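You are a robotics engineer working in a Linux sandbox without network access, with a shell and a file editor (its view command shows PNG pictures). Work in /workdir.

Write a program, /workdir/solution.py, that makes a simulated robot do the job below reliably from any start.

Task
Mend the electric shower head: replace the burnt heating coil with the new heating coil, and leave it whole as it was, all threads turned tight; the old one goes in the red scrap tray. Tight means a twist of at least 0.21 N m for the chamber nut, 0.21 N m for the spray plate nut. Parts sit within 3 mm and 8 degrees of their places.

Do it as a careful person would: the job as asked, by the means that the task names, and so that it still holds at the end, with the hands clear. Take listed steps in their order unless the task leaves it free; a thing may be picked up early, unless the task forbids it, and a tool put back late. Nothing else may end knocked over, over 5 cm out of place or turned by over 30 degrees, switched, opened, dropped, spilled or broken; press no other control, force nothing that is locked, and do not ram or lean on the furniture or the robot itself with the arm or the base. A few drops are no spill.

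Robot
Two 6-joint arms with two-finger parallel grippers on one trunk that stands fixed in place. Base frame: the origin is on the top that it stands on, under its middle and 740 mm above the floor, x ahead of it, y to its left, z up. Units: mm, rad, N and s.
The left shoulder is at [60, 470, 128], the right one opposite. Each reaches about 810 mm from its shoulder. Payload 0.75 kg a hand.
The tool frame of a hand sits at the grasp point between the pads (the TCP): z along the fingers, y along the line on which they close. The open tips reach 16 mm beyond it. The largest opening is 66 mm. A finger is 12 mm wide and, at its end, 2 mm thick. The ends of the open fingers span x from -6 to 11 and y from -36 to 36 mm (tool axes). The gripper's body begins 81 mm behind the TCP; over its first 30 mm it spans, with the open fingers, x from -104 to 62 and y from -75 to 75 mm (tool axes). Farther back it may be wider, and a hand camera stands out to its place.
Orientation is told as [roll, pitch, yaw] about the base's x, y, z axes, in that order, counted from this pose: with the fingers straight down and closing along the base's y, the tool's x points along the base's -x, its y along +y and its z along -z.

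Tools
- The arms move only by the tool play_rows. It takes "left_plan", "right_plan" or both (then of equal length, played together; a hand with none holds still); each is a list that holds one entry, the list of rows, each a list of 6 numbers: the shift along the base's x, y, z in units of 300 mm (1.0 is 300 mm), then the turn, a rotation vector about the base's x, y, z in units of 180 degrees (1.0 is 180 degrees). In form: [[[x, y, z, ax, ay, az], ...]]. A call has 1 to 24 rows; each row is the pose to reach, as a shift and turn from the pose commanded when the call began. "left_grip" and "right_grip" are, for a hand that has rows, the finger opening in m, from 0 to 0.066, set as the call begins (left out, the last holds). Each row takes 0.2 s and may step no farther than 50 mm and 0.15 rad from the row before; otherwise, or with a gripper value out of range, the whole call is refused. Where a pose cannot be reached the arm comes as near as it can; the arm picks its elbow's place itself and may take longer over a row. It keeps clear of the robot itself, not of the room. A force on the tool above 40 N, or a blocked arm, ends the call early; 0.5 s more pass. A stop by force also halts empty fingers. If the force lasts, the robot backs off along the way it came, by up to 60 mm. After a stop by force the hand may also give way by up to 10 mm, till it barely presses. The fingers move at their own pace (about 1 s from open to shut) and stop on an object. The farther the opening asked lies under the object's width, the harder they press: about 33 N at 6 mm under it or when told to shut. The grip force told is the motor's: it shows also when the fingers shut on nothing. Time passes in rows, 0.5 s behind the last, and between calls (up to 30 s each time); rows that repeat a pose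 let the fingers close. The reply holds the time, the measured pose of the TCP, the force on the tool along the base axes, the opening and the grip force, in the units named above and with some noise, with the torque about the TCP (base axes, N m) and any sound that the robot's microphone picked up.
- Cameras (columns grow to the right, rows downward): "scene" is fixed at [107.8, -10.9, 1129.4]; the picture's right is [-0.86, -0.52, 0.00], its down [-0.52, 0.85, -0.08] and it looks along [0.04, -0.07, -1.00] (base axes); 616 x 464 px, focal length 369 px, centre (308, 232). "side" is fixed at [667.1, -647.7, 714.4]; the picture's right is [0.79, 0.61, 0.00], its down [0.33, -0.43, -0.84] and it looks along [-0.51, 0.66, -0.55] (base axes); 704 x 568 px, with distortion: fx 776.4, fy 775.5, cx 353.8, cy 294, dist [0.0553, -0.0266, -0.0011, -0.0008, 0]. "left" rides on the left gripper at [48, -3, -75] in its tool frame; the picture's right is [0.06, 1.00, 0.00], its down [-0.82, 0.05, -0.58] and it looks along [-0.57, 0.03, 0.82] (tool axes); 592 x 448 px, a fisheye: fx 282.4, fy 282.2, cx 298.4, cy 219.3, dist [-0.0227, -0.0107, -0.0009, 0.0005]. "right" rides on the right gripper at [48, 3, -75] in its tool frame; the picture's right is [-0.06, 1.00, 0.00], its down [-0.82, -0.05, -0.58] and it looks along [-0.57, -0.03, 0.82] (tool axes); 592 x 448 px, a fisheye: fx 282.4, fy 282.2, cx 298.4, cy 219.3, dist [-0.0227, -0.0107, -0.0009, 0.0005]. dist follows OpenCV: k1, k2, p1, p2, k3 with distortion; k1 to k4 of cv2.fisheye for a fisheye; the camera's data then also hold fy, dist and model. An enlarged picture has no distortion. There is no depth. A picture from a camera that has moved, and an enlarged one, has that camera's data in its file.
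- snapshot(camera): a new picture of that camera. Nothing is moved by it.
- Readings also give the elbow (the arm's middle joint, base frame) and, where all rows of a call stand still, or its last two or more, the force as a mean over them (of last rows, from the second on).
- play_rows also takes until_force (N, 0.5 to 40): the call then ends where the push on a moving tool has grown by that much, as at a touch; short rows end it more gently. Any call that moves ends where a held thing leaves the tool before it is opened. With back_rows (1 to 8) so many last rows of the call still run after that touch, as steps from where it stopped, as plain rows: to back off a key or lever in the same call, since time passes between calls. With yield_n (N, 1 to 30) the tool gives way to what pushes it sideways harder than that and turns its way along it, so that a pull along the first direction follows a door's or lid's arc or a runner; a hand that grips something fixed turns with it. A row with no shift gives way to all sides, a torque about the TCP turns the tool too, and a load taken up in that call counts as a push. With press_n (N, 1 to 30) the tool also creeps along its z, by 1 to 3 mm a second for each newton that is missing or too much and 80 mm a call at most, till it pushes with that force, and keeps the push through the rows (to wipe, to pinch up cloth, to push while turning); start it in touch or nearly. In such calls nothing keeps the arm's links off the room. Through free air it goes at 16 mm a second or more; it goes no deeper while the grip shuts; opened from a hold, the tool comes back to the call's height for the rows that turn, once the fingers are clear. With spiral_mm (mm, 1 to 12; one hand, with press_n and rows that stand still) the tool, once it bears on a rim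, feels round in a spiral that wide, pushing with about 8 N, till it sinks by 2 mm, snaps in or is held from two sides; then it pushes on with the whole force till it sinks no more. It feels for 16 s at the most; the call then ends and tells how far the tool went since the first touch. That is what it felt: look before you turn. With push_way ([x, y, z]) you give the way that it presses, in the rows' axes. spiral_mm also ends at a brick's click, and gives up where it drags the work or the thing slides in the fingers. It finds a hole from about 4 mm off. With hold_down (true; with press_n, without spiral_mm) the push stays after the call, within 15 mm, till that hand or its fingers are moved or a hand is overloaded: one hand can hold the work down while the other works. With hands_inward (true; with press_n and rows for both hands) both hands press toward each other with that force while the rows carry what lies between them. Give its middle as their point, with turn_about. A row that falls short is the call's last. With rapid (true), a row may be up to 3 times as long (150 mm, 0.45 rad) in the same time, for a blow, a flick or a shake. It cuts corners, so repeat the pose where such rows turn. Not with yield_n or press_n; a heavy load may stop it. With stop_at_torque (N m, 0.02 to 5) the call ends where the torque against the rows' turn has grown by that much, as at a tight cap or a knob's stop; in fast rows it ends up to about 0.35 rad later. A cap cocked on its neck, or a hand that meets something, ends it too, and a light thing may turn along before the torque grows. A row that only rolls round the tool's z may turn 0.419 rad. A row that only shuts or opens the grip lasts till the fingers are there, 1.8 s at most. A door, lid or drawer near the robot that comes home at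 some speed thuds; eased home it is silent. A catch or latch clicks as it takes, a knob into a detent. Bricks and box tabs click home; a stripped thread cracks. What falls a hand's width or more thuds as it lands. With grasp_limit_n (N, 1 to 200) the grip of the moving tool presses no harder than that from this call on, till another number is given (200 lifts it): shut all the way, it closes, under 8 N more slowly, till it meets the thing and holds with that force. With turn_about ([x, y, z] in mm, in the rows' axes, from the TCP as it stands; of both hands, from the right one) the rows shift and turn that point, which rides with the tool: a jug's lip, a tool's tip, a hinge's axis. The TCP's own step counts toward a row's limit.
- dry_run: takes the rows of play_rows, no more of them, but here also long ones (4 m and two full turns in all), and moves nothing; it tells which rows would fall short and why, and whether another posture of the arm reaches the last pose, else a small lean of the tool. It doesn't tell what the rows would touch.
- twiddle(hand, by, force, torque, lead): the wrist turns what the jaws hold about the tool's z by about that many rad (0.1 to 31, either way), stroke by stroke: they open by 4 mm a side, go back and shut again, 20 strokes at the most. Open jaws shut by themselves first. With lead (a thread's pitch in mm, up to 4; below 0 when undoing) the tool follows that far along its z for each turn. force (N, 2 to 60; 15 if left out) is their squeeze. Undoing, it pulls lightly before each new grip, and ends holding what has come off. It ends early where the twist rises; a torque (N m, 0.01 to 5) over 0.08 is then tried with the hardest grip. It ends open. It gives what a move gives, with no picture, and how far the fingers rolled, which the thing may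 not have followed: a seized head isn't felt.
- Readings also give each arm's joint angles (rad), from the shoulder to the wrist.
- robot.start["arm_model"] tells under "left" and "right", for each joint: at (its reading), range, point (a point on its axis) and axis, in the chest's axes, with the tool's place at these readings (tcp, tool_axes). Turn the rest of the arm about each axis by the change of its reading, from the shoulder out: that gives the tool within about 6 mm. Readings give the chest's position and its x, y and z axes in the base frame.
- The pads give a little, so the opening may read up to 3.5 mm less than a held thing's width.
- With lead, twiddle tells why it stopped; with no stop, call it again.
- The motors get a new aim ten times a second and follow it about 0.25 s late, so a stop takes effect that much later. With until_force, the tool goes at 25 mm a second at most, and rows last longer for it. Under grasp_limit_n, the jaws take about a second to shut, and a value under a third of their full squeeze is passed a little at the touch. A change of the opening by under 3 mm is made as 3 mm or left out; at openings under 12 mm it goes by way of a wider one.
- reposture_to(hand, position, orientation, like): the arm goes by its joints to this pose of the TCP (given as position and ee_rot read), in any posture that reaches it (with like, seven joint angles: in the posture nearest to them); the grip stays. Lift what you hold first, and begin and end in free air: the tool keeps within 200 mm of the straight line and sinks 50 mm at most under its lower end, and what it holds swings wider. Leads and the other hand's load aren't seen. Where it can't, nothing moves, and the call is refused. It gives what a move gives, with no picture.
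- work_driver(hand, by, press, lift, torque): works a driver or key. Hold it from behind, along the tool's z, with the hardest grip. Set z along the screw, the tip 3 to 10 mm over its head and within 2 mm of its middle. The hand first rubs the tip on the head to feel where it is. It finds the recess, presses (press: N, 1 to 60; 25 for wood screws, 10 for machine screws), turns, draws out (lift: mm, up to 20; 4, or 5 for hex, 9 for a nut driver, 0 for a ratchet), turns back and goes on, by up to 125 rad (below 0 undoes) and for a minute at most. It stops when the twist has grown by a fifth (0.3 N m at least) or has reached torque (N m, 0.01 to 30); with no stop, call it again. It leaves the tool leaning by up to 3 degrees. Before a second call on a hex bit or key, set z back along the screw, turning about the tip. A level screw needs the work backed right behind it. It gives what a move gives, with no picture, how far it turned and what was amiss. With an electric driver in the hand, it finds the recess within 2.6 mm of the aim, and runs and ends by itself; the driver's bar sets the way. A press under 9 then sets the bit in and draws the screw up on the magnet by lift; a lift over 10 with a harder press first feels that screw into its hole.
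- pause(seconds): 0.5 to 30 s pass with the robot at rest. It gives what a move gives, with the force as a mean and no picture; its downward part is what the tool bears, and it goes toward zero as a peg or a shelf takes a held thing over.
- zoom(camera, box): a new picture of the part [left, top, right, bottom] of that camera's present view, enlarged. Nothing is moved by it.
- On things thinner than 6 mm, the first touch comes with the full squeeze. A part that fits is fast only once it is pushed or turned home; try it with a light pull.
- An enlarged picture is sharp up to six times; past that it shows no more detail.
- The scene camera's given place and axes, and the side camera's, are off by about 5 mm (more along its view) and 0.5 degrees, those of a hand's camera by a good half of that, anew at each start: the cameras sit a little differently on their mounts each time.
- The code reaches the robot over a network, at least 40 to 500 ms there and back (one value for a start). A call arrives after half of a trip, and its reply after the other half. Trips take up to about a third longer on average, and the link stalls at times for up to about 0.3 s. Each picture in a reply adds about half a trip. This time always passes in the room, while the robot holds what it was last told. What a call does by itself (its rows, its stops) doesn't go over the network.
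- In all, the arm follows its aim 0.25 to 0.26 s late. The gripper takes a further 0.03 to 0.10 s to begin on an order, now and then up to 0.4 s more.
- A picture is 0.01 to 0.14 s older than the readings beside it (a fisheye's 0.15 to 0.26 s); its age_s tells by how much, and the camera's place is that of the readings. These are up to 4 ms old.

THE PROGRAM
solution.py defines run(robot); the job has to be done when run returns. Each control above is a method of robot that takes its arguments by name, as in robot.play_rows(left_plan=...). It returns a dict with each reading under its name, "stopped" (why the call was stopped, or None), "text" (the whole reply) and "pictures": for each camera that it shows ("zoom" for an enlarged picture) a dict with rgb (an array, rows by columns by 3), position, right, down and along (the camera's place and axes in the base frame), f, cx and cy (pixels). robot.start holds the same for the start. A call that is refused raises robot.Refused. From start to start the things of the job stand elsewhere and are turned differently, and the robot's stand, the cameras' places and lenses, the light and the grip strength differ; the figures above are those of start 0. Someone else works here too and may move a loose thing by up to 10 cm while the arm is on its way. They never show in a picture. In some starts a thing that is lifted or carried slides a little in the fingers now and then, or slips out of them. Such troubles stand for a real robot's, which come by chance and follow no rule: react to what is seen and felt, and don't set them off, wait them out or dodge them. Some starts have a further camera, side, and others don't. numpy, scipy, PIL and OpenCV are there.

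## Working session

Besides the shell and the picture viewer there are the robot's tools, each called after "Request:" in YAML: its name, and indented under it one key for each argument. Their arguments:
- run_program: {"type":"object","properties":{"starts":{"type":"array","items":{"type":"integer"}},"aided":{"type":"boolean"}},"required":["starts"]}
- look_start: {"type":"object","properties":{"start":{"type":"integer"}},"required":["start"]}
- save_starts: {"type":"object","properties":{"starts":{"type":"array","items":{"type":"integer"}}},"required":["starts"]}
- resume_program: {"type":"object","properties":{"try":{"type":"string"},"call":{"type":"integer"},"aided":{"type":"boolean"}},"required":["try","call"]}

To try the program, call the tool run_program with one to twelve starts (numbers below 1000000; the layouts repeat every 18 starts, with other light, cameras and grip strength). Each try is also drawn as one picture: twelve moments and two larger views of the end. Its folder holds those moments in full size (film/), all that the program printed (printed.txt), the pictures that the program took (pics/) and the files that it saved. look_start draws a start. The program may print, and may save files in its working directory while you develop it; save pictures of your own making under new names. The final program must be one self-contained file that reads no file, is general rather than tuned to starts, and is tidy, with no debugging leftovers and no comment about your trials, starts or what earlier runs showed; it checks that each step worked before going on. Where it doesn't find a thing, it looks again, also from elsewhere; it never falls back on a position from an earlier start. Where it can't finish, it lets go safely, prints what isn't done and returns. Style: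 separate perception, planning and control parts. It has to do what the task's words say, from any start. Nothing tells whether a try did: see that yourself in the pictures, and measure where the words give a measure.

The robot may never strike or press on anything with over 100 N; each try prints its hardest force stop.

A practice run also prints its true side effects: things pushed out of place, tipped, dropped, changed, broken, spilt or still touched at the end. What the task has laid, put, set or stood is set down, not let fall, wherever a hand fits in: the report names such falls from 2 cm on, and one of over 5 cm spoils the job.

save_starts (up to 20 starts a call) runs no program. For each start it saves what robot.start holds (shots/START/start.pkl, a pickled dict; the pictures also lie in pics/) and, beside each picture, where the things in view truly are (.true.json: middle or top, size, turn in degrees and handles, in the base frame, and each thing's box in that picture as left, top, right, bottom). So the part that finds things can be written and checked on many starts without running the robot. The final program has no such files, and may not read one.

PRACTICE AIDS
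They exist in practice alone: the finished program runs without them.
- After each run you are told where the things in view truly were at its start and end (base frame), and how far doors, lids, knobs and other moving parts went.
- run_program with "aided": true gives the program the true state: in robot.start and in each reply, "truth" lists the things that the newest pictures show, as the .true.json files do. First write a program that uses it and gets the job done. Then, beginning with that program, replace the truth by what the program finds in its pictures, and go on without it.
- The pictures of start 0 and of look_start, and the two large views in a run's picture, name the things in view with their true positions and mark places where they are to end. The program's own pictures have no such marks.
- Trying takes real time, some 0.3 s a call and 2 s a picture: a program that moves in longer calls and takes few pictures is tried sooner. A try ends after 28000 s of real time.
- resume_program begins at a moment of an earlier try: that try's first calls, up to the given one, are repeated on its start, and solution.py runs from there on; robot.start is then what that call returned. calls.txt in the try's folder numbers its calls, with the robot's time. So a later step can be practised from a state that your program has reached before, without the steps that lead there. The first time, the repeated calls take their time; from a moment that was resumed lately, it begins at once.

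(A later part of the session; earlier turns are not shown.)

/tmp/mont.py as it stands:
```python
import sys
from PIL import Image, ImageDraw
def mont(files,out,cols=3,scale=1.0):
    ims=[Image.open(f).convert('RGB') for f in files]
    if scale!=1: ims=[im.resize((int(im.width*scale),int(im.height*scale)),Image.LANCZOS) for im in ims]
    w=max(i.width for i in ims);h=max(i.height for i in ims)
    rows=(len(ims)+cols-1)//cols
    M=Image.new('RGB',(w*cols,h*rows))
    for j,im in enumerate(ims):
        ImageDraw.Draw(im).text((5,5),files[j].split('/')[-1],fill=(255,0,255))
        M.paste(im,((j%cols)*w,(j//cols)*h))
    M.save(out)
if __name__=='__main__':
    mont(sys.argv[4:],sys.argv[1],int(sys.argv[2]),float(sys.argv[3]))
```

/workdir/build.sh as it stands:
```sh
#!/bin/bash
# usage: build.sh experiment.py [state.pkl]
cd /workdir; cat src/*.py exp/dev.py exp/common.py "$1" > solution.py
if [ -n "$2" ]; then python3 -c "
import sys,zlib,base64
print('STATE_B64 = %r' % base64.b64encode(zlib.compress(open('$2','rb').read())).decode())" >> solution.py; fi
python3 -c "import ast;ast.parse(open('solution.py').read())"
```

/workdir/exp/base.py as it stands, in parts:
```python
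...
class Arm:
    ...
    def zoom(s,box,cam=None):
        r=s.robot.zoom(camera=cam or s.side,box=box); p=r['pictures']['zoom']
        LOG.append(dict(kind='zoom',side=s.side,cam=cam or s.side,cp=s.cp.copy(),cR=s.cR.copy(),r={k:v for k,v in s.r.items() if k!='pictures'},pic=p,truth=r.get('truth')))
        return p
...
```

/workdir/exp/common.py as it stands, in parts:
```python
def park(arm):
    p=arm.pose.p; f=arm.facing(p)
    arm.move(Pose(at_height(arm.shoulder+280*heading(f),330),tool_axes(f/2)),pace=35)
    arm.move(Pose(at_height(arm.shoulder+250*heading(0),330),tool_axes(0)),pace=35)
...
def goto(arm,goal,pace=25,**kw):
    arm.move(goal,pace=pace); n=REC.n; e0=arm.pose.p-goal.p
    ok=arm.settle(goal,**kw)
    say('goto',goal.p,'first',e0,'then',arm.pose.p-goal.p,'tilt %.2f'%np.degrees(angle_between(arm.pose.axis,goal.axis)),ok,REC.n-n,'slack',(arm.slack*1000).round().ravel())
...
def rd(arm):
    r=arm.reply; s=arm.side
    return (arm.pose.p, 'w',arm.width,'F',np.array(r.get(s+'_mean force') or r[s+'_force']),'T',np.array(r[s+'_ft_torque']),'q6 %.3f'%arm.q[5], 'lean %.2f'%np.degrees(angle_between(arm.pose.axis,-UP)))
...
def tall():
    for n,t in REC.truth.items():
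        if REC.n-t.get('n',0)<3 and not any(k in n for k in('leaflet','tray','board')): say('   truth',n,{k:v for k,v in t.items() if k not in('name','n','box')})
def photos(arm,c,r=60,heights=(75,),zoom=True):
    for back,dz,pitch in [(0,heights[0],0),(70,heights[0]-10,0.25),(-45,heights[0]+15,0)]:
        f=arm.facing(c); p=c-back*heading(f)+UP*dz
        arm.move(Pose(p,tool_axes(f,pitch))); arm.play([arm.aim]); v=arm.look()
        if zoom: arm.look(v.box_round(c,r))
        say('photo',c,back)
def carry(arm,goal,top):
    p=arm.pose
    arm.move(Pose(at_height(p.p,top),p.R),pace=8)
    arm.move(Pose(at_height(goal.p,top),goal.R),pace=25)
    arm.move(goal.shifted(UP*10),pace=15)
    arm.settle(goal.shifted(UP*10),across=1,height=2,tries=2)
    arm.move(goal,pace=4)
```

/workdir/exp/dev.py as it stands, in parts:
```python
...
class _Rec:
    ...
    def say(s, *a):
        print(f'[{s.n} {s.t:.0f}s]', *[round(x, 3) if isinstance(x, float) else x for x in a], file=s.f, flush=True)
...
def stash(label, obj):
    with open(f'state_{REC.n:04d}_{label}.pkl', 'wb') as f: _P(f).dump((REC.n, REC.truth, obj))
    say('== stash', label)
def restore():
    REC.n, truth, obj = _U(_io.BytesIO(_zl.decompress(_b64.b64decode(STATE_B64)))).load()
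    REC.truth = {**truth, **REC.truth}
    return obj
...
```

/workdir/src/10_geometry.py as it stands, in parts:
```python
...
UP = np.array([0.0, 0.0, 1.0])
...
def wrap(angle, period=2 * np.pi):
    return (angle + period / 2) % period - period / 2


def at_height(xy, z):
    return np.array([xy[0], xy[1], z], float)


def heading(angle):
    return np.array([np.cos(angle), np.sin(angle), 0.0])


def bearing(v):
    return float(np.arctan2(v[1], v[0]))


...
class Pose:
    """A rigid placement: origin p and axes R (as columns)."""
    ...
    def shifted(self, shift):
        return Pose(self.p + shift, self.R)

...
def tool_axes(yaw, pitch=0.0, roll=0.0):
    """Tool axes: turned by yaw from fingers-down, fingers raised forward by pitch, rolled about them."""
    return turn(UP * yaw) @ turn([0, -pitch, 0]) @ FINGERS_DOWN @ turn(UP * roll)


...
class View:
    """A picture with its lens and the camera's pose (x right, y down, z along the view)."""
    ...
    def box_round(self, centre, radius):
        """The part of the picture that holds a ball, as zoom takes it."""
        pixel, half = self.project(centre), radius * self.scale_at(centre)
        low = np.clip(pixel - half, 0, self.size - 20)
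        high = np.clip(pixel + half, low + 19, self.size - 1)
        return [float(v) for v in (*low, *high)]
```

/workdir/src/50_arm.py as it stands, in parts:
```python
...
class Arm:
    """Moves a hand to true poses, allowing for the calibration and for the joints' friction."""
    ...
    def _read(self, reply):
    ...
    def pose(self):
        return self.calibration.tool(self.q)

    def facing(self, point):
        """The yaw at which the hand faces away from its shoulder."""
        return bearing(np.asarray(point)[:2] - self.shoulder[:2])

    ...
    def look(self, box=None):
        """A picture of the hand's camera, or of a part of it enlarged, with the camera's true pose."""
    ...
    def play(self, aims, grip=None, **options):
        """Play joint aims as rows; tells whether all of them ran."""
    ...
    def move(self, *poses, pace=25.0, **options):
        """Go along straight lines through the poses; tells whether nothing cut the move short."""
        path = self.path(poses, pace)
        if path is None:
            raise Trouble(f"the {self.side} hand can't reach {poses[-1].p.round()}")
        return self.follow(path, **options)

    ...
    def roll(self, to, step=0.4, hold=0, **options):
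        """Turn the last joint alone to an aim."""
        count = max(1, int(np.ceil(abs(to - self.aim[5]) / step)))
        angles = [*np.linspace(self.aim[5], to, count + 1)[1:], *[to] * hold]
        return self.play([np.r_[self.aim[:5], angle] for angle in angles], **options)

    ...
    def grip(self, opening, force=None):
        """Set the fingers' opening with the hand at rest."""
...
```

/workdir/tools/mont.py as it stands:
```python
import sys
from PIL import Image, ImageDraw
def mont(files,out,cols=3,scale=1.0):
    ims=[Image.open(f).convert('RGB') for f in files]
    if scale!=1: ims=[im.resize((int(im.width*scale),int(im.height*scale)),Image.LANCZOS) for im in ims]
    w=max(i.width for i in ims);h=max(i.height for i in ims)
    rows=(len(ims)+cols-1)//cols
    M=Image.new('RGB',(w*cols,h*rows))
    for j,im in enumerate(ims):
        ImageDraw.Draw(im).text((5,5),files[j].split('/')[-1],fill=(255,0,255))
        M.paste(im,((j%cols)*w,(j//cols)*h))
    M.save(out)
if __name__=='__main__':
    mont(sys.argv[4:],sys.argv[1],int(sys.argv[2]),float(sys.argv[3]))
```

```bash
cd /workdir && for d in runs/015_*; do echo == $d; grep -v "^\[[0-9]* [0-9]*s\] [0-9][0-9] \[" $d/trace.txt | cut -d']' -f2- | grep -v "^ goto\|^ face" | cut -c1-230; done
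```

```text
== runs/015_start0
 grip [228.57  51.44 136.97] w 28.7 F [ 2.47 -5.48 -0.25] T [ 0.13  0.13 -0.02] q6 -0.006 lean 1.00 32.9
 undo 23/-0 25/13 18/35 18/49 22/60 23/75 20/93 19/108 F 12.4 sink 0.4 28.7 ([228.0, 52.0, 123.0], 94.0) ([205.0, 53.0, 64.0], 88.0)
 undo 23/97 19/201 15/304 16/404 F 10.5 sink 0.5 28.7 ([228.0, 52.0, 123.0], 117.0) ([205.0, 53.0, 64.0], 88.0)
 tight -5/-87 -7/-185 -10/-282 F 3.4 sink 0.5 28.7 ([228.0, 52.0, 123.0], 101.0) ([205.0, 53.0, 64.0], 88.0)
 tight -8/-31 -9/-60 -12/-87 -12/-117 -9/-150 -13/-176 -17/-202 -12/-237 -16/-263 -15/-293 -18/-321 -25/-344 -24/-375 -25/-404 F 3.9 sink 0.4 28.7 ([227.0, 52.0, 123.0], 78.0) ([204.0, 53.0, 64.0], 86.0)
 tight -22/-5 -28/-29 -30/-57 -38/-79 -38/-109 -38/-139 -41/-166 -49/-188 F 13.9 sink 0.6 28.7 ([227.0, 52.0, 123.0], 67.0) ([204.0, 54.0, 64.0], 86.0)
 tight -28/0 -43/-15 -48/-40 -47/-71 -47/-101 -49/-129 -49/-159 -47/-191 F 15.7 sink 1.1 28.8 ([227.0, 52.0, 123.0], 59.0) ([204.0, 54.0, 64.0], 85.0)
 undo 19/0 32/2 45/4 44/20 48/31 44/50 45/65 39/85 F 14.2 sink 1.8 28.7 ([227.0, 52.0, 123.0], 60.0) ([204.0, 54.0, 64.0], 85.0)
 undo 30/109 F 12.3 sink 2.6 28.3 ([227.0, 52.0, 123.0], 61.0) ([204.0, 54.0, 64.0], 85.0)
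== runs/015_start1
 grip [101.18 134.72 135.84] w 28.9 F [ 1.64 -6.9   0.76] T [0.27 0.2  0.  ] q6 -0.059 lean 0.21 32.5
 undo 21/-0 28/8 24/26 27/38 21/60 23/73 23/88 26/100 F 11.3 sink 0.5 28.9 ([101.0, 134.0, 123.0], -91.0) ([124.0, 131.0, 64.0], -97.0)
 undo 12/111 13/211 7/316 8/415 F 7.3 sink 0.6 28.9 ([101.0, 134.0, 123.0], -68.0) ([124.0, 131.0, 64.0], -97.0)
 tight 4/-98 -9/-185 -7/-287 F 1.3 sink 0.3 28.9 ([101.0, 134.0, 123.0], -84.0) ([124.0, 131.0, 64.0], -97.0)
 tight -10/-27 -15/-52 -8/-89 -13/-114 -6/-151 -13/-174 -13/-204 -14/-233 -7/-270 -19/-288 -12/-325 -17/-350 -19/-378 -25/-402 F 6.6 sink 0.6 28.9 ([101.0, 134.0, 123.0], -106.0) ([124.0, 131.0, 64.0], -98.0)
 tight -24/-2 -29/-26 -25/-61 -31/-85 -25/-121 -8/-167 -16/-189 -19/-217 F 13.6 sink 1.0 27.9 ([101.0, 134.0, 123.0], -111.0) ([124.0, 130.0, 64.0], -98.0)
 tight -10/-17 -12/-46 -25/-63 -32/-86 -32/-116 -24/-153 -32/-176 -38/-199 F 13.1 sink 1.8 27.6 ([101.0, 134.0, 123.0], -116.0) ([124.0, 130.0, 64.0], -98.0)
 undo 20/1 31/5 40/11 41/25 38/43 38/58 41/70 47/79 F 15.2 sink 2.3 27.6 ([101.0, 134.0, 123.0], -112.0) ([123.0, 131.0, 64.0], -98.0)
 undo 34/111 25/219 24/321 F 14.9 sink 2.3 27.6 ([101.0, 134.0, 123.0], -94.0) ([123.0, 131.0, 64.0], -98.0)
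== runs/015_start10
 grip [154.78  29.22 134.73] w 28.8 F [-0.54  3.51  1.98] T [-0.26  0.37  0.03] q6 0.006 lean 0.16 33.3
 undo 14/-0 24/5 23/20 21/38 18/55 26/63 20/83 25/93 F 11.0 sink -0.3 28.8 ([155.0, 30.0, 123.0], -59.0) ([175.0, 41.0, 64.0], -64.0)
 undo 11/115 16/210 9/317 15/411 F 9.6 sink -0.4 28.8 ([155.0, 31.0, 123.0], -35.0) ([175.0, 41.0, 64.0], -64.0)
 tight -4/-85 -10/-179 -11/-278 F 4.8 sink -0.1 28.8 ([155.0, 31.0, 123.0], -51.0) ([175.0, 41.0, 64.0], -64.0)
 tight -8/-31 -14/-55 -12/-87 -12/-117 -17/-142 -21/-169 -16/-203 -23/-227 -17/-262 -21/-289 -26/-313 -16/-353 -30/-370 -29/-400 F 3.3 sink 0.0 28.8 ([155.0, 31.0, 123.0], -74.0) ([176.0, 41.0, 64.0], -65.0)
 tight -28/-2 -30/-29 -26/-64 -37/-82 -27/-122 -29/-151 -35/-174 -37/-202 F 14.4 sink 0.0 28.8 ([155.0, 31.0, 123.0], -86.0) ([176.0, 41.0, 64.0], -66.0)
 tight -26/-0 -39/-17 -44/-42 -46/-70 -45/-101 -42/-135 -43/-164 -40/-196 F 15.1 sink 0.8 28.8 ([155.0, 31.0, 123.0], -92.0) ([177.0, 40.0, 64.0], -67.0)
 undo 18/0 31/2 43/4 52/11 56/22 41/52 41/67 41/82 F 14.6 sink 1.6 28.8 ([155.0, 32.0, 123.0], -90.0) ([176.0, 41.0, 64.0], -67.0)
 undo 37/102 F 14.6 sink 2.1 28.5 ([155.0, 32.0, 123.0], -90.0) ([176.0, 41.0, 64.0], -66.0)
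== runs/015_start3
 grip [ 45.11 149.41 138.16] w 28.5 F [-0.14 -2.73 -0.2 ] T [0.17 0.03 0.02] q6 -0.050 lean 0.76 32.8
 undo 22/0 27/10 32/20 24/44 21/61 19/78 19/94 24/104 F 9.0 sink 0.5 28.5 ([44.0, 150.0, 123.0], -96.0) ([67.0, 145.0, 64.0], -102.0)
 undo 23/101 15/208 18/305 15/408 F 12.9 sink 0.4 28.5 ([44.0, 150.0, 123.0], -73.0) ([67.0, 145.0, 64.0], -102.0)
 tight 2/-91 -1/-189 -11/-278 F 3.0 sink 0.4 28.5 ([44.0, 150.0, 123.0], -88.0) ([67.0, 145.0, 64.0], -102.0)
 tight -17/-24 -9/-61 -10/-90 -11/-119 -15/-145 -9/-181 -16/-204 -19/-232 -18/-262 -22/-289 -21/-319 -19/-352 -7/-393 -14/-417 F 7.4 sink 0.8 27.8 ([45.0, 150.0, 123.0], -106.0) ([67.0, 145.0, 64.0], -103.0)
 tight -14/-12 -18/-39 -15/-71 -20/-96 -23/-123 -22/-154 -25/-181 -26/-210 F 12.1 sink 1.1 27.8 ([45.0, 150.0, 123.0], -116.0) ([67.0, 145.0, 64.0], -103.0)
 tight -23/-4 -22/-35 -28/-59 -32/-85 -36/-111 -35/-142 -45/-162 -39/-198 F 14.0 sink 1.4 27.8 ([45.0, 150.0, 123.0], -126.0) ([67.0, 145.0, 64.0], -104.0)
 undo 18/2 28/7 37/13 43/22 46/34 53/42 51/59 54/71 F 14.7 sink 1.8 27.8 ([45.0, 150.0, 123.0], -124.0) ([67.0, 145.0, 64.0], -103.0)
 undo 46/105 40/212 31/320 30/422 F 15.2 sink 1.7 27.8 ([45.0, 150.0, 123.0], -100.0) ([67.0, 145.0, 64.0], -103.0)
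== runs/015_start4
 grip [146.1  101.45 135.71] w 28.9 F [-1.06  2.91  0.79] T [ 0.02 -0.18 -0.01] q6 0.061 lean 0.46 32.7
 undo 28/1 30/13 25/34 31/43 28/61 33/71 27/92 29/105 F 8.9 sink 0.2 28.9 ([146.0, 102.0, 123.0], -50.0) ([165.0, 115.0, 64.0], -56.0)
 undo 22/108 23/207 21/310 21/409 F 10.5 sink -0.1 28.9 ([146.0, 102.0, 123.0], -26.0) ([165.0, 115.0, 64.0], -56.0)
 tight -0/-83 0/-184 -2/-282 F 0.1 sink 0.1 28.9 ([146.0, 102.0, 123.0], -43.0) ([165.0, 115.0, 64.0], -56.0)
 tight -5/-21 -5/-51 -6/-80 -6/-110 -9/-136 -10/-165 -14/-191 -13/-223 -17/-248 -12/-283 -16/-309 -17/-339 -21/-365 -9/-407 F 4.8 sink 0.1 28.9 ([146.0, 103.0, 123.0], -65.0) ([166.0, 115.0, 64.0], -59.0)
 tight -26/-4 -18/-41 -26/-64 -25/-95 -28/-122 -32/-148 -26/-184 -29/-211 F 8.6 sink 0.6 28.5 ([146.0, 104.0, 123.0], -73.0) ([166.0, 115.0, 64.0], -60.0)
 tight -11/-15 -0/-56 1/-88 -9/-108 -11/-135 -21/-155 -25/-182 F 15.6 sink 1.8 27.7 ([146.0, 104.0, 123.0], -74.0) ([166.0, 115.0, 64.0], -60.0)
 undo 18/-2 F 16.1 sink 2.0 27.7 ([146.0, 104.0, 123.0], -75.0) ([166.0, 115.0, 64.0], -60.0)
 undo 45/74 F 15.3 sink 2.0 27.7 ([146.0, 104.0, 123.0], -71.0) ([166.0, 115.0, 64.0], -60.0)
== runs/015_start5
 grip [135.76 -21.35 137.18] w 28.4 F [-0.12 -4.5  -0.19] T [-0.26  0.15 -0.01] q6 0.038 lean 0.22 32.9
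 undo 23/-0 25/13 25/28 23/45 20/63 26/72 23/91 18/110 F 16.3 sink -0.4 28.4 ([136.0, -22.0, 123.0], -84.0) ([159.0, -22.0, 64.0], -91.0)
 undo 22/96 19/199 17/301 15/403 F 8.0 sink 0.0 28.4 ([136.0, -22.0, 123.0], -61.0) ([159.0, -22.0, 64.0], -91.0)
 tight 0/-87 -5/-181 -11/-275 F 6.6 sink 0.1 28.1 ([136.0, -22.0, 123.0], -76.0) ([159.0, -22.0, 64.0], -91.0)
 tight -6/-35 -12/-59 -8/-93 -12/-119 -7/-154 -15/-176 -15/-206 -16/-234 -18/-262 -18/-292 -19/-321 -26/-345 -19/-382 -18/-412 F 6.8 sink 0.4 27.8 ([136.0, -22.0, 123.0], -96.0) ([159.0, -22.0, 64.0], -91.0)
 tight -23/-5 -20/-38 -24/-64 -26/-92 -25/-123 -30/-148 -27/-181 -29/-209 F 12.0 sink 0.6 27.5 ([136.0, -21.0, 123.0], -105.0) ([159.0, -22.0, 64.0], -92.0)
 tight -25/-2 -32/-25 -36/-51 -35/-83 -36/-111 -40/-137 -41/-166 -42/-195 F 14.2 sink 1.2 27.5 ([136.0, -21.0, 123.0], -113.0) ([159.0, -22.0, 64.0], -92.0)
 undo 19/0 33/1 42/7 42/22 50/29 47/47 48/60 49/75 F 15.2 sink 1.2 27.5 ([136.0, -21.0, 123.0], -111.0) ([159.0, -22.0, 64.0], -92.0)
 undo 41/108 37/211 27/321 24/425 F 14.4 sink 1.4 27.5 ([136.0, -21.0, 123.0], -87.0) ([159.0, -22.0, 64.0], -92.0)
== runs/015_start6
 grip [159.14 -17.06 135.7 ] w 28.5 F [-0.86  4.91  0.74] T [-0.09 -0.22 -0.03] q6 -0.051 lean 0.56 33.1
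 undo 24/-0 31/8 28/25 21/47 25/58 26/72 24/90 21/108 F 13.1 sink -0.3 28.5 ([159.0, -16.0, 123.0], -120.0) ([178.0, -30.0, 64.0], -126.0)
 undo 21/102 13/210 13/310 10/413 F 7.1 sink -0.1 28.5 ([159.0, -16.0, 123.0], -96.0) ([178.0, -30.0, 64.0], -126.0)
 tight -6/-84 -2/-189 -11/-280 F 3.9 sink 0.1 28.5 ([159.0, -16.0, 123.0], -112.0) ([177.0, -30.0, 64.0], -126.0)
 tight -8/-31 -9/-60 -8/-91 -10/-119 -15/-144 -11/-178 -13/-206 -18/-231 -17/-262 -8/-301 -20/-319 -22/-347 -24/-375 -25/-404 F 4.5 sink 0.2 28.5 ([158.0, -16.0, 123.0], -134.0) ([177.0, -30.0, 64.0], -128.0)
 tight -24/-3 -25/-32 -21/-66 -17/-100 -22/-125 -25/-152 -27/-180 -24/-213 F 7.1 sink 0.9 27.8 ([158.0, -16.0, 123.0], -139.0) ([177.0, -30.0, 64.0], -128.0)
 tight -26/-2 -34/-24 -34/-54 -36/-82 -37/-111 -37/-141 -41/-167 -46/-192 F 18.2 sink 1.1 27.8 ([158.0, -16.0, 123.0], -148.0) ([176.0, -30.0, 64.0], -128.0)
 undo 18/0 29/5 39/9 45/18 39/39 42/52 38/70 40/83 F 16.3 sink 1.5 27.8 ([158.0, -16.0, 123.0], -144.0) ([176.0, -30.0, 64.0], -128.0)
 undo 36/105 25/216 26/315 16/425 F 13.6 sink 1.4 27.4 ([158.0, -16.0, 123.0], -120.0) ([176.0, -30.0, 64.0], -128.0)
== runs/015_start7
 grip [223.99  76.91 133.16] w 27.6 F [-0.66  0.97  1.29] T [-0.2   0.14  0.05] q6 -0.122 lean 0.74 33.3
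 undo 19/-0 21/13 20/29 20/45 26/53 22/72 13/96 13/111 F 13.1 sink -0.1 27.6 ([225.0, 76.0, 123.0], 117.0) ([203.0, 68.0, 64.0], 110.0)
 undo 10/103 9/205 13/301 10/403 F 8.2 sink -0.3 27.6 ([225.0, 76.0, 123.0], 140.0) ([203.0, 68.0, 64.0], 110.0)
 tight -6/-92 -10/-187 -10/-288 F 4.5 sink 0.1 27.6 ([224.0, 76.0, 123.0], 124.0) ([203.0, 68.0, 64.0], 111.0)
 tight -10/-27 -16/-51 -12/-86 -16/-112 -18/-140 -15/-172 -20/-198 -22/-226 -21/-257 -22/-286 -21/-317 -28/-340 -19/-379 -32/-396 F 9.3 sink 0.3 27.6 ([224.0, 77.0, 123.0], 103.0) ([202.0, 70.0, 64.0], 108.0)
 tight -26/-4 -35/-25 -27/-63 -29/-91 -25/-125 -36/-144 -33/-178 -41/-199 F 9.4 sink 0.5 27.6 ([224.0, 77.0, 123.0], 92.0) ([202.0, 71.0, 64.0], 107.0)
 tight -27/-3 -33/-27 -40/-50 -41/-79 -45/-104 -44/-136 -48/-162 -46/-194 F 14.6 sink 1.0 27.6 ([223.0, 78.0, 123.0], 83.0) ([201.0, 71.0, 64.0], 107.0)
 undo 16/0 26/5 35/12 42/19 44/32 42/49 49/57 47/74 F 15.5 sink 1.3 27.6 ([223.0, 78.0, 123.0], 85.0) ([201.0, 71.0, 64.0], 107.0)
 undo 40/108 31/216 24/323 25/423 F 16.6 sink 1.4 27.6 ([223.0, 78.0, 123.0], 109.0) ([201.0, 71.0, 64.0], 107.0)
== runs/015_start8
 grip [156.82  96.75 133.64] w 28.6 F [ 2.14 -5.24  7.67] T [0.16 0.26 0.01] q6 -0.031 lean 0.41 33.2
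 undo 21/3 27/13 30/24 29/40 26/58 24/75 26/88 29/100 F 11.4 sink 0.1 28.6 ([157.0, 97.0, 123.0], -58.0) ([177.0, 108.0, 64.0], -62.0)
 undo 26/100 22/204 20/306 12/413 F 8.9 sink 0.0 28.6 ([157.0, 97.0, 123.0], -34.0) ([177.0, 108.0, 64.0], -62.0)
 tight 6/-93 -2/-185 -7/-281 F 4.6 sink 0.2 28.6 ([157.0, 97.0, 123.0], -51.0) ([177.0, 108.0, 64.0], -62.0)
 tight -6/-31 -7/-61 -11/-87 -5/-122 -11/-146 -8/-179 -10/-207 -14/-233 -18/-259 -18/-289 -16/-321 -19/-348 -15/-382 -26/-401 F 2.8 sink 0.2 28.4 ([156.0, 98.0, 123.0], -74.0) ([177.0, 108.0, 64.0], -64.0)
 tight -22/-3 -28/-27 -27/-58 -29/-86 -28/-117 -28/-147 -33/-172 -40/-194 F 8.7 sink 0.1 28.6 ([156.0, 98.0, 123.0], -85.0) ([177.0, 107.0, 64.0], -65.0)
 tight -25/-2 -38/-19 -40/-47 -43/-74 -47/-100 -46/-131 -47/-160 -48/-189 F 14.9 sink 0.4 28.6 ([156.0, 98.0, 123.0], -94.0) ([177.0, 107.0, 64.0], -66.0)
 undo 22/2 34/4 44/10 48/21 45/38 50/49 52/62 52/77 F 14.1 sink 0.8 28.4 ([156.0, 98.0, 123.0], -93.0) ([176.0, 107.0, 64.0], -66.0)
 undo 36/106 54/188 F 14.2 sink 2.2 27.6 ([156.0, 98.0, 123.0], -92.0) ([176.0, 107.0, 64.0], -65.0)
== runs/015_start9
 grip [170.31   1.84 136.41] w 28.8 F [-0.75  5.6  -0.18] T [-0.17 -0.2   0.01] q6 -0.020 lean 0.36 32.8
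 undo 20/0 22/13 26/24 20/45 20/61 23/72 19/91 20/105 F 9.5 sink 0.1 28.8 ([170.0, 3.0, 123.0], -53.0) ([189.0, 15.0, 64.0], -58.0)
 undo 17/101 16/203 13/305 12/406 F 7.7 sink 0.4 28.8 ([170.0, 3.0, 123.0], -29.0) ([189.0, 15.0, 64.0], -58.0)
 tight -6/-87 -5/-189 -13/-280 F 1.1 sink 0.0 28.8 ([170.0, 3.0, 123.0], -45.0) ([189.0, 15.0, 64.0], -58.0)
 tight -15/-29 -17/-57 -14/-89 -16/-118 -21/-143 -14/-179 -17/-206 -14/-240 -18/-266 -24/-290 -17/-327 -26/-348 -24/-380 -27/-407 F 8.6 sink 0.3 28.8 ([169.0, 4.0, 123.0], -68.0) ([189.0, 15.0, 64.0], -61.0)
 tight -22/0 -27/-25 -28/-54 -24/-88 -32/-110 -31/-141 -35/-167 -35/-197 F 12.4 sink 0.4 28.8 ([169.0, 4.0, 123.0], -78.0) ([189.0, 15.0, 64.0], -62.0)
 tight -20/-2 -36/-16 -31/-51 -24/-88 -19/-123 -14/-158 -27/-175 -18/-214 F 15.3 sink 2.0 27.7 ([169.0, 4.0, 123.0], -80.0) ([189.0, 15.0, 64.0], -62.0)
 undo 22/0 32/5 43/9 46/21 F 13.4 sink 2.3 27.7 ([168.0, 4.0, 123.0], -78.0) ([189.0, 15.0, 64.0], -62.0)
 undo 33/107 F 15.2 sink 2.2 27.7 ([168.0, 4.0, 123.0], -72.0) ([189.0, 15.0, 64.0], -62.0)
```

```bash
cd /workdir && cat > exp/e9.py <<'E'


def experiment(robot):
    L,face=restore(); L._read(robot.start)
    f=L.facing(face.p); c=np.array([126.6,15.3,0])
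    goto(L,Pose(at_height(c,160),tool_axes(f)),tries=1); goto(L,Pose(at_height(c,74),tool_axes(f)),pace=8,tries=3)
    L.grip(0,15); say(*rd(L)); L.look()
    p=L.pose; L.move(p.shifted(UP*30),pace=4); L.look(); tall()
    L.move(p.shifted(UP*120),pace=6); L.look(); tall()
    spot=np.array([240,320,0.]); carry(L,Pose(spot+UP*(p.p[2]-22),tool_axes(L.facing(spot))),195); L.look(); tall()
    L.grip(66); L.move(L.pose.shifted(UP*60),pace=10); L.look(); tall()
    L.move(L.pose.shifted(UP*70))
    photos(L,c+UP*55,40,(105,)); tall()
    p=c-130*heading(f)+UP*110; L.move(Pose(p+UP*50,tool_axes(f,0.3)),Pose(p,tool_axes(f,0.5))); L.play([L.aim]); v=L.look(); L.look(v.box_round(c+UP*70,70)); L.move(Pose(p+UP*50,tool_axes(f,0.3)))
    goto(L,Pose(at_height(c,160),tool_axes(f)),tries=1); goto(L,Pose(at_height(c,70),tool_axes(f)),pace=8,tries=3)
    stash('atcoil',(L,face))
    L.grip(0,12); say(*rd(L)); L.look()
    p=L.pose; L.move(p.shifted(UP*30),pace=4); L.look(); tall()
    L.move(p.shifted(UP*120),pace=6); L.look(); tall()
    spot=np.array([300,100,0.]); carry(L,Pose(spot+UP*(p.p[2]-25),tool_axes(L.facing(spot))),190); L.look(); tall()
    L.grip(66); L.move(L.pose.shifted(UP*60),pace=10); v=L.look(); L.look(v.box_round(spot+UP*20,35)); tall()
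    p=spot-90*heading(f)+UP*80; L.move(Pose(p+UP*30,tool_axes(f,0.3)),Pose(p,tool_axes(f,0.3))); L.play([L.aim]); v=L.look(); L.look(v.box_round(spot+UP*20,35))
    L.move(L.pose.shifted(UP*90))
    photos(L,c+UP*45,50,(115,)); tall()
    p=c-130*heading(f)+UP*110; L.move(Pose(p+UP*50,tool_axes(f,0.3)),Pose(p,tool_axes(f,0.5))); L.play([L.aim]); v=L.look(); L.look(v.box_round(c+UP*70,70)); L.move(Pose(p+UP*50,tool_axes(f,0.3)))
    stash('bare',(L,face))
E
./build.sh exp/e9.py runs/013_start2/state_0363_chamber.pkl
```

```text
(no output)
```

Request:
resume_program:
  try: "013_start2"
  call: 363
  aided: true

```text
start 2: the program ran to its end; ended at 582 s after 86 calls; force stops 0; side effects: none; picture: runs/016_start2/film.png
truly, at the start (base frame, mm): shower head body middle [157.0, 13.0, 64.0], turned -75.0 degrees; spreader bowl middle [135.0, 7.0, 74.0], turned -75.0 degrees; spray plate middle [135.0, 7.0, 103.0], turned -75.0 degrees; new heating coil middle [30.0, -317.0, 17.0], turned 170.0 degrees; spray plate nut middle [135.0, 7.0, 123.0], turned -75.0 degrees; scrap tray top [234.0, -273.0, 4.0], turned -101.0 degrees; red scrap tray middle [234.0, -273.0, 13.0], turned -101.0 degrees; shower head leaflet middle [442.0, -99.0, 133.0], turned -91.0 degrees; spare coil board middle [71.0, -230.0, 5.0], turned -108.0 degrees
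truly, at the end (base frame, mm): shower head body middle [280.0, 105.0, 64.0], turned 59.0 degrees; heating chamber middle [244.0, 320.0, 25.0], turned 79.0 degrees; spreader bowl middle [132.0, 259.0, 28.0], turned 8.0 degrees; spray plate middle [251.0, 199.0, 13.0], turned 24.0 degrees; new heating coil middle [30.0, -317.0, 17.0], turned 170.0 degrees; chamber nut middle [216.0, 103.0, 6.0], turned 80.0 degrees; spray plate nut middle [141.0, 151.0, 7.0], turned 163.0 degrees; burnt heating coil middle [300.0, 93.0, 45.0], turned 59.0 degrees; scrap tray top [234.0, -273.0, 4.0], turned -101.0 degrees; red scrap tray middle [234.0, -273.0, 13.0], turned -101.0 degrees; spare coil board middle [71.0, -230.0, 5.0], turned -108.0 degrees; shower head leaflet middle [444.0, -100.0, 133.0], turned -91.0 degrees
```

```bash
cd /workdir && cut -c1-250 runs/016_start2/trace.txt | grep -v "new heat\|spray plate\|open\|bowl\|chamber nut" | awk '!s[substr($0,index($0,"]"))]++'; ls runs/016_start2/*.pkl; ls runs/016_start2/pics/*.png | xargs -n1 basename | tr '\n' ' ';  python3 tools/mont.py v/m.png 4 0.72 $(ls runs/016_start2/pics/*left.png | sed -n '3p;5p;10p;12p') $(ls runs/016_start2/pics/*zoom.png | tail -10 | sed '3d;9d')
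```

```text
[365 478s] goto [126.6  15.3 160. ] first [ 2.62  0.76 -5.45] then [-1.36  0.54 -0.85] tilt 0.34 False 1 slack [-4.  1.  1. -6. -8. -1.  6. 30. 20.  3.  6.  2.]
[368 483s] goto [126.6  15.3  74. ] first [-0.44 -0.65 -1.49] then [0.36 0.09 0.64] tilt 0.26 True 2 slack [-3.  5. -1. -6. -6. -4.  6. 30. 19.  2.  7.  2.]
[370 486s] [126.67  14.99  76.04] w 48.6 F [ 0.68 -5.33  0.08] T [ 0.12 -0.02 -0.04] q6 0.020 lean 0.20
[373 489s]    truth shower head body {'centre': [113.0, 34.0, 64.0], 'size': [120.0, 166.0, 128.0], 'yaw': 35.0, 'tilt': 0, 'foot_top_z': [0.0, 128.0]}
[373 489s]    truth heating chamber {'centre': [127.0, 14.0, 77.0], 'size': [49.0, 49.0, 50.0], 'yaw': 37.0, 'tilt': 0, 'foot_top_z': [52.0, 103.0]}
[373 489s]    truth burnt heating coil {'centre': [127.0, 15.0, 45.0], 'size': [38.0, 36.0, 40.0], 'yaw': 35.0, 'tilt': 0, 'foot_top_z': [25.0, 65.0]}
[375 493s]    truth heating chamber {'centre': [127.0, 14.0, 169.0], 'size': [49.0, 49.0, 50.0], 'yaw': 36.0, 'tilt': 0, 'foot_top_z': [143.0, 194.0]}
[382 504s]    truth heating chamber {'centre': [244.0, 320.0, 27.0], 'size': [49.0, 49.0, 50.0], 'yaw': 79.0, 'tilt': 0, 'foot_top_z': [2.0, 52.0]}
[385 508s]    truth heating chamber {'centre': [244.0, 320.0, 25.0], 'size': [49.0, 49.0, 50.0], 'yaw': 79.0, 'tilt': 0, 'foot_top_z': [0.0, 50.0]}
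[390 514s] photo [126.6  15.3  55. ] 0
[394 516s] photo [126.6  15.3  55. ] 70
[398 519s] photo [126.6  15.3  55. ] -45
[405 528s] goto [126.6  15.3 160. ] first [-1.97  1.34  0.63] then [ 0.02 -3.33  0.68] tilt 0.76 False 1 slack [-6.  2. -2. -1. -8. -8.  8. 20. 21.  4.  6. -3.]
[409 535s] goto [126.6  15.3  70. ] first [ 2.97  0.79 -3.52] then [-1.52  1.15 -2.99] tilt 0.52 False 3 slack [-4.  4. -0. -1. -5. -4.  7. 32. 19.  4.  3.  0.]
[409 535s] == stash atcoil
[411 539s] [125.93  18.07  68.1 ] w 32.3 F [ 0.82 -3.83 -0.22] T [ 0.01 -0.08 -0.03] q6 0.022 lean 0.68
[414 542s]    truth shower head body {'centre': [112.0, 34.0, 87.0], 'size': [120.0, 166.0, 128.0], 'yaw': 35.0, 'tilt': 1, 'foot_top_z': [22.0, 153.0]}
[414 542s]    truth burnt heating coil {'centre': [125.0, 15.0, 69.0], 'size': [38.0, 36.0, 40.0], 'yaw': 35.0, 'tilt': 1, 'foot_top_z': [48.0, 89.0]}
[416 546s]    truth shower head body {'centre': [114.0, 34.0, 185.0], 'size': [120.0, 166.0, 128.0], 'yaw': 35.0, 'tilt': 2, 'foot_top_z': [118.0, 253.0]}
[416 546s]    truth burnt heating coil {'centre': [128.0, 14.0, 167.0], 'size': [38.0, 36.0, 40.0], 'yaw': 35.0, 'tilt': 2, 'foot_top_z': [146.0, 188.0]}
[423 558s]    truth shower head body {'centre': [280.0, 105.0, 64.0], 'size': [120.0, 166.0, 128.0], 'yaw': 59.0, 'tilt': 0, 'foot_top_z': [0.0, 128.0]}
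[423 558s]    truth burnt heating coil {'centre': [300.0, 93.0, 45.0], 'size': [38.0, 36.0, 40.0], 'yaw': 59.0, 'tilt': 0, 'foot_top_z': [25.0, 65.0]}
[436 571s] photo [126.6  15.3  45. ] 0
[440 574s] photo [126.6  15.3  45. ] 70
[444 577s] photo [126.6  15.3  45. ] -45
[449 582s] == stash bare
runs/016_start2/log.pkl
runs/016_start2/state_0409_atcoil.pkl
runs/016_start2/state_0449_bare.pkl
413_zoom.png 421_left.png 424_left.png 426_left.png 433_left.png 436_left.png 440_left.png 441_zoom.png 445_left.png 446_zoom.png 449_left.png 450_zoom.png 453_left.png 454_zoom.png 464_left.png 466_left.png 469_left.png 476_left.png 479_left.png 480_zoom.png 483_left.png 484_zoom.png 488_left.png 489_zoom.png 492_left.png 493_zoom.png 497_left.png 498_zoom.png 501_left.png 502_zoom.png 
```

View /workdir/v/m.png

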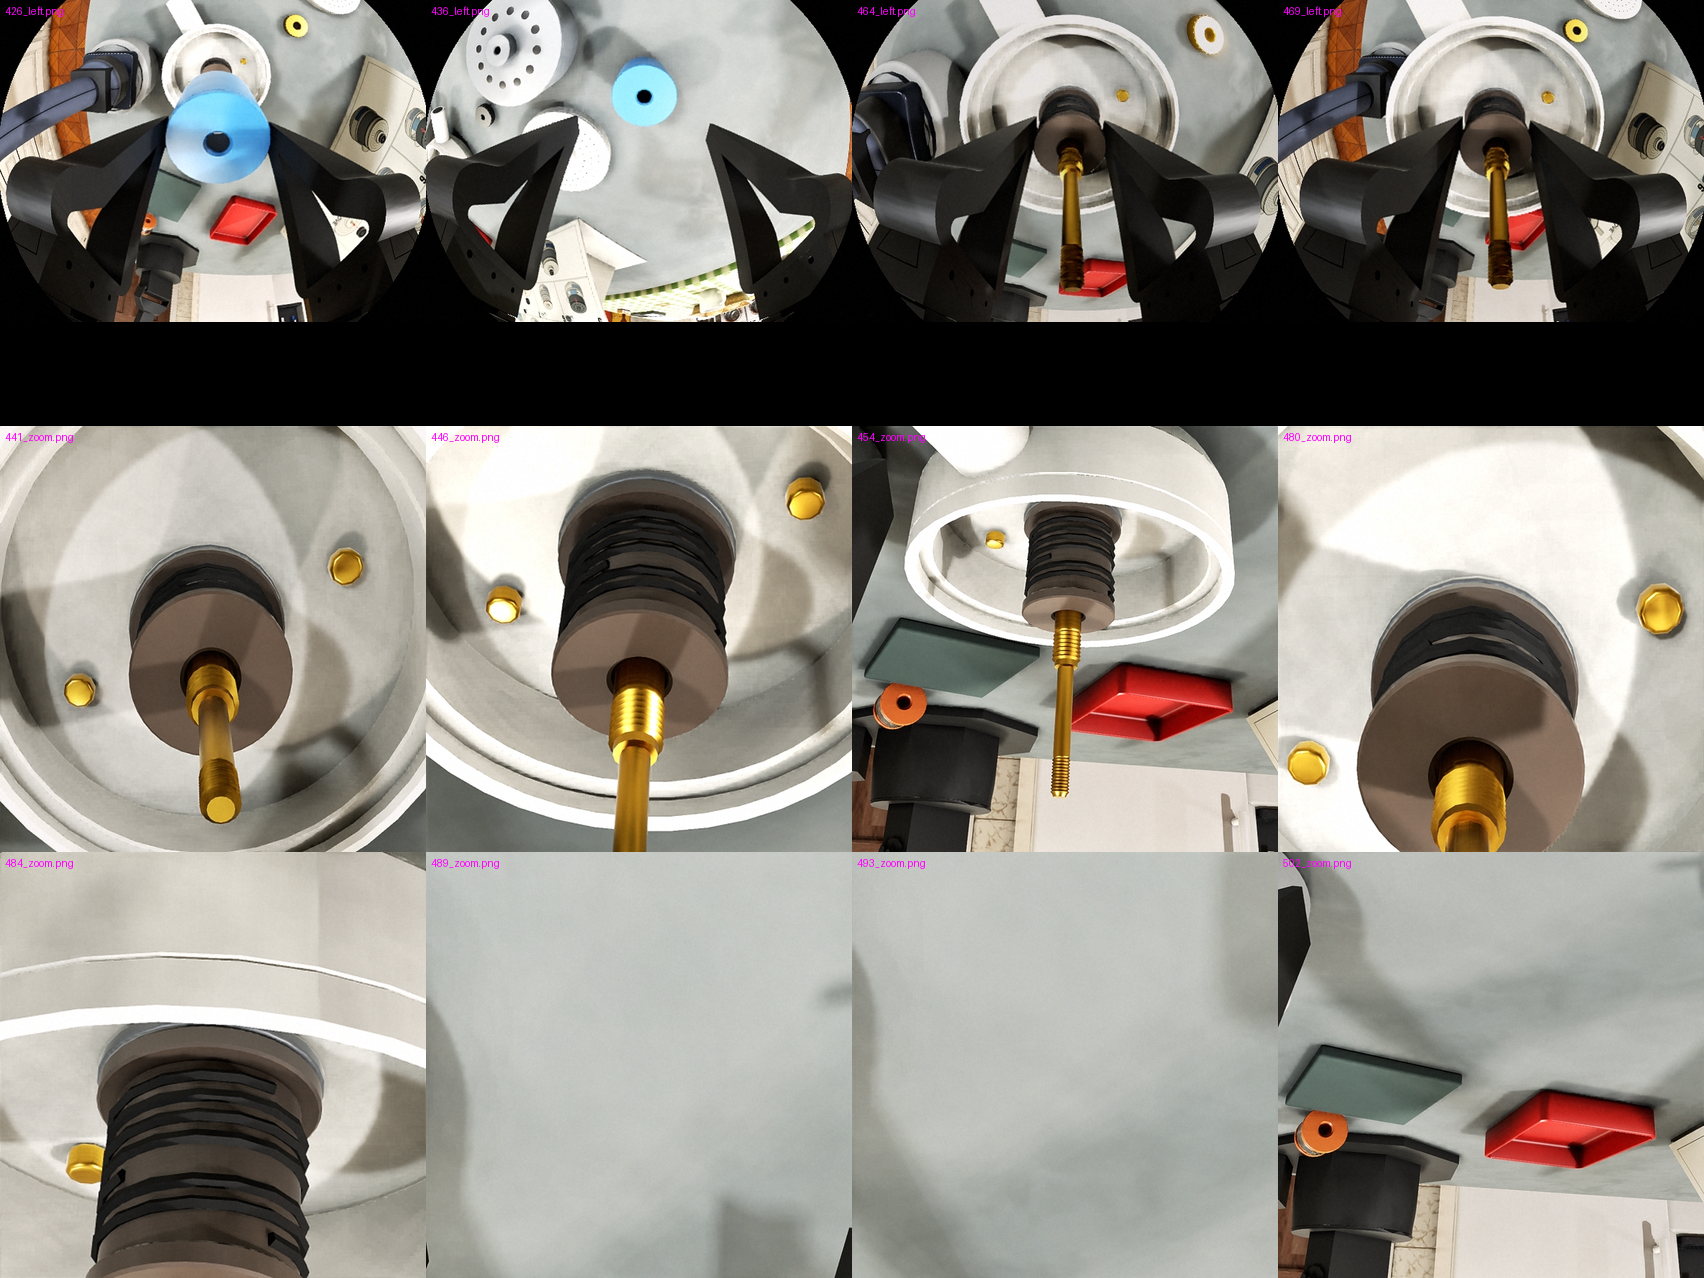

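```bash
cd /workdir && cat > exp/e10.py <<'E'


def experiment(robot):
    L=Arm(robot,'left'); R=Arm(robot,'right'); park(R)
    side=View(robot.start['pictures']['side'])
    d=side.pose.p-np.array([200,-200,200]); f=bearing(d)
    for yaw in (f,f+np.pi/2,f+np.pi):
        R.move(Pose([200,-200,200],tool_axes(R.facing([200,-200])))); R.roll(wrap(yaw-R.facing([200,-200]))*0.97); R.play([R.aim])
        robot.zoom(camera='side',box=side.box_round(np.array([200,-200,300.]),190)); say(R.pose.p,R.pose.R.ravel()); R.roll(0)
    T=robot.truth.get('shower head leaflet'); c=np.array([442,-99,133.])
    R.move(Pose([200,-150,250],tool_axes(0.3,0.3))); R.play([R.aim]); v=R.look()
    R.move(Pose([250,-100,230],tool_axes(0.0,0.3))); R.play([R.aim]); v=R.look()
    for p in ([425,30,170],[425,-60,170],[425,-150,170]):
        R.look(v.box_round(np.array(p,float),60))
E
./build.sh exp/e10.py
```

```text
(no output)
```

Request:
run_program:
  starts: [2]

```text
start 2: the program ran to its end; ended at 28 s after 26 calls; force stops 0; side effects: none; picture: runs/017_start2/film.png
truly, at the start (base frame, mm): shower head body middle [157.0, 13.0, 64.0], turned -75.0 degrees; spreader bowl middle [135.0, 7.0, 74.0], turned -75.0 degrees; spray plate middle [135.0, 7.0, 103.0], turned -75.0 degrees; new heating coil middle [30.0, -317.0, 17.0], turned 170.0 degrees; spray plate nut middle [135.0, 7.0, 123.0], turned -75.0 degrees; scrap tray top [234.0, -273.0, 4.0], turned -101.0 degrees; red scrap tray middle [234.0, -273.0, 13.0], turned -101.0 degrees; shower head leaflet middle [442.0, -99.0, 133.0], turned -91.0 degrees; spare coil board middle [71.0, -230.0, 5.0], turned -108.0 degrees
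truly, at the end (base frame, mm): shower head body middle [157.0, 13.0, 64.0], turned -75.0 degrees; spreader bowl middle [135.0, 7.0, 74.0], turned -75.0 degrees; spray plate middle [135.0, 7.0, 103.0], turned -75.0 degrees; new heating coil middle [30.0, -317.0, 17.0], turned 170.0 degrees; spray plate nut middle [135.0, 7.0, 123.0], turned -75.0 degrees; scrap tray top [234.0, -273.0, 4.0], turned -101.0 degrees; shower head leaflet middle [442.0, -99.0, 133.0], turned -91.0 degrees; red scrap tray middle [234.0, -273.0, 13.0], turned -101.0 degrees; spare coil board middle [71.0, -230.0, 5.0], turned -108.0 degrees
```

```bash
cd /workdir && cat runs/017_start2/trace.txt; python3 tools/mont.py v/m.png 3 0.85 runs/017_start2/pics/*zoom.png
```

```text
[6 9s] [ 202.6 -199.3  201. ] [-1.   -0.05 -0.   -0.05  1.    0.01  0.    0.01 -1.  ]
[11 14s] [ 199.1 -202.6  197.4] [-0.1   1.   -0.    1.    0.1  -0.02 -0.02 -0.   -1.  ]
[16 20s] [ 201.5 -198.9  200.9] [ 1.   -0.06 -0.   -0.06 -1.    0.01 -0.   -0.01 -1.  ]
```

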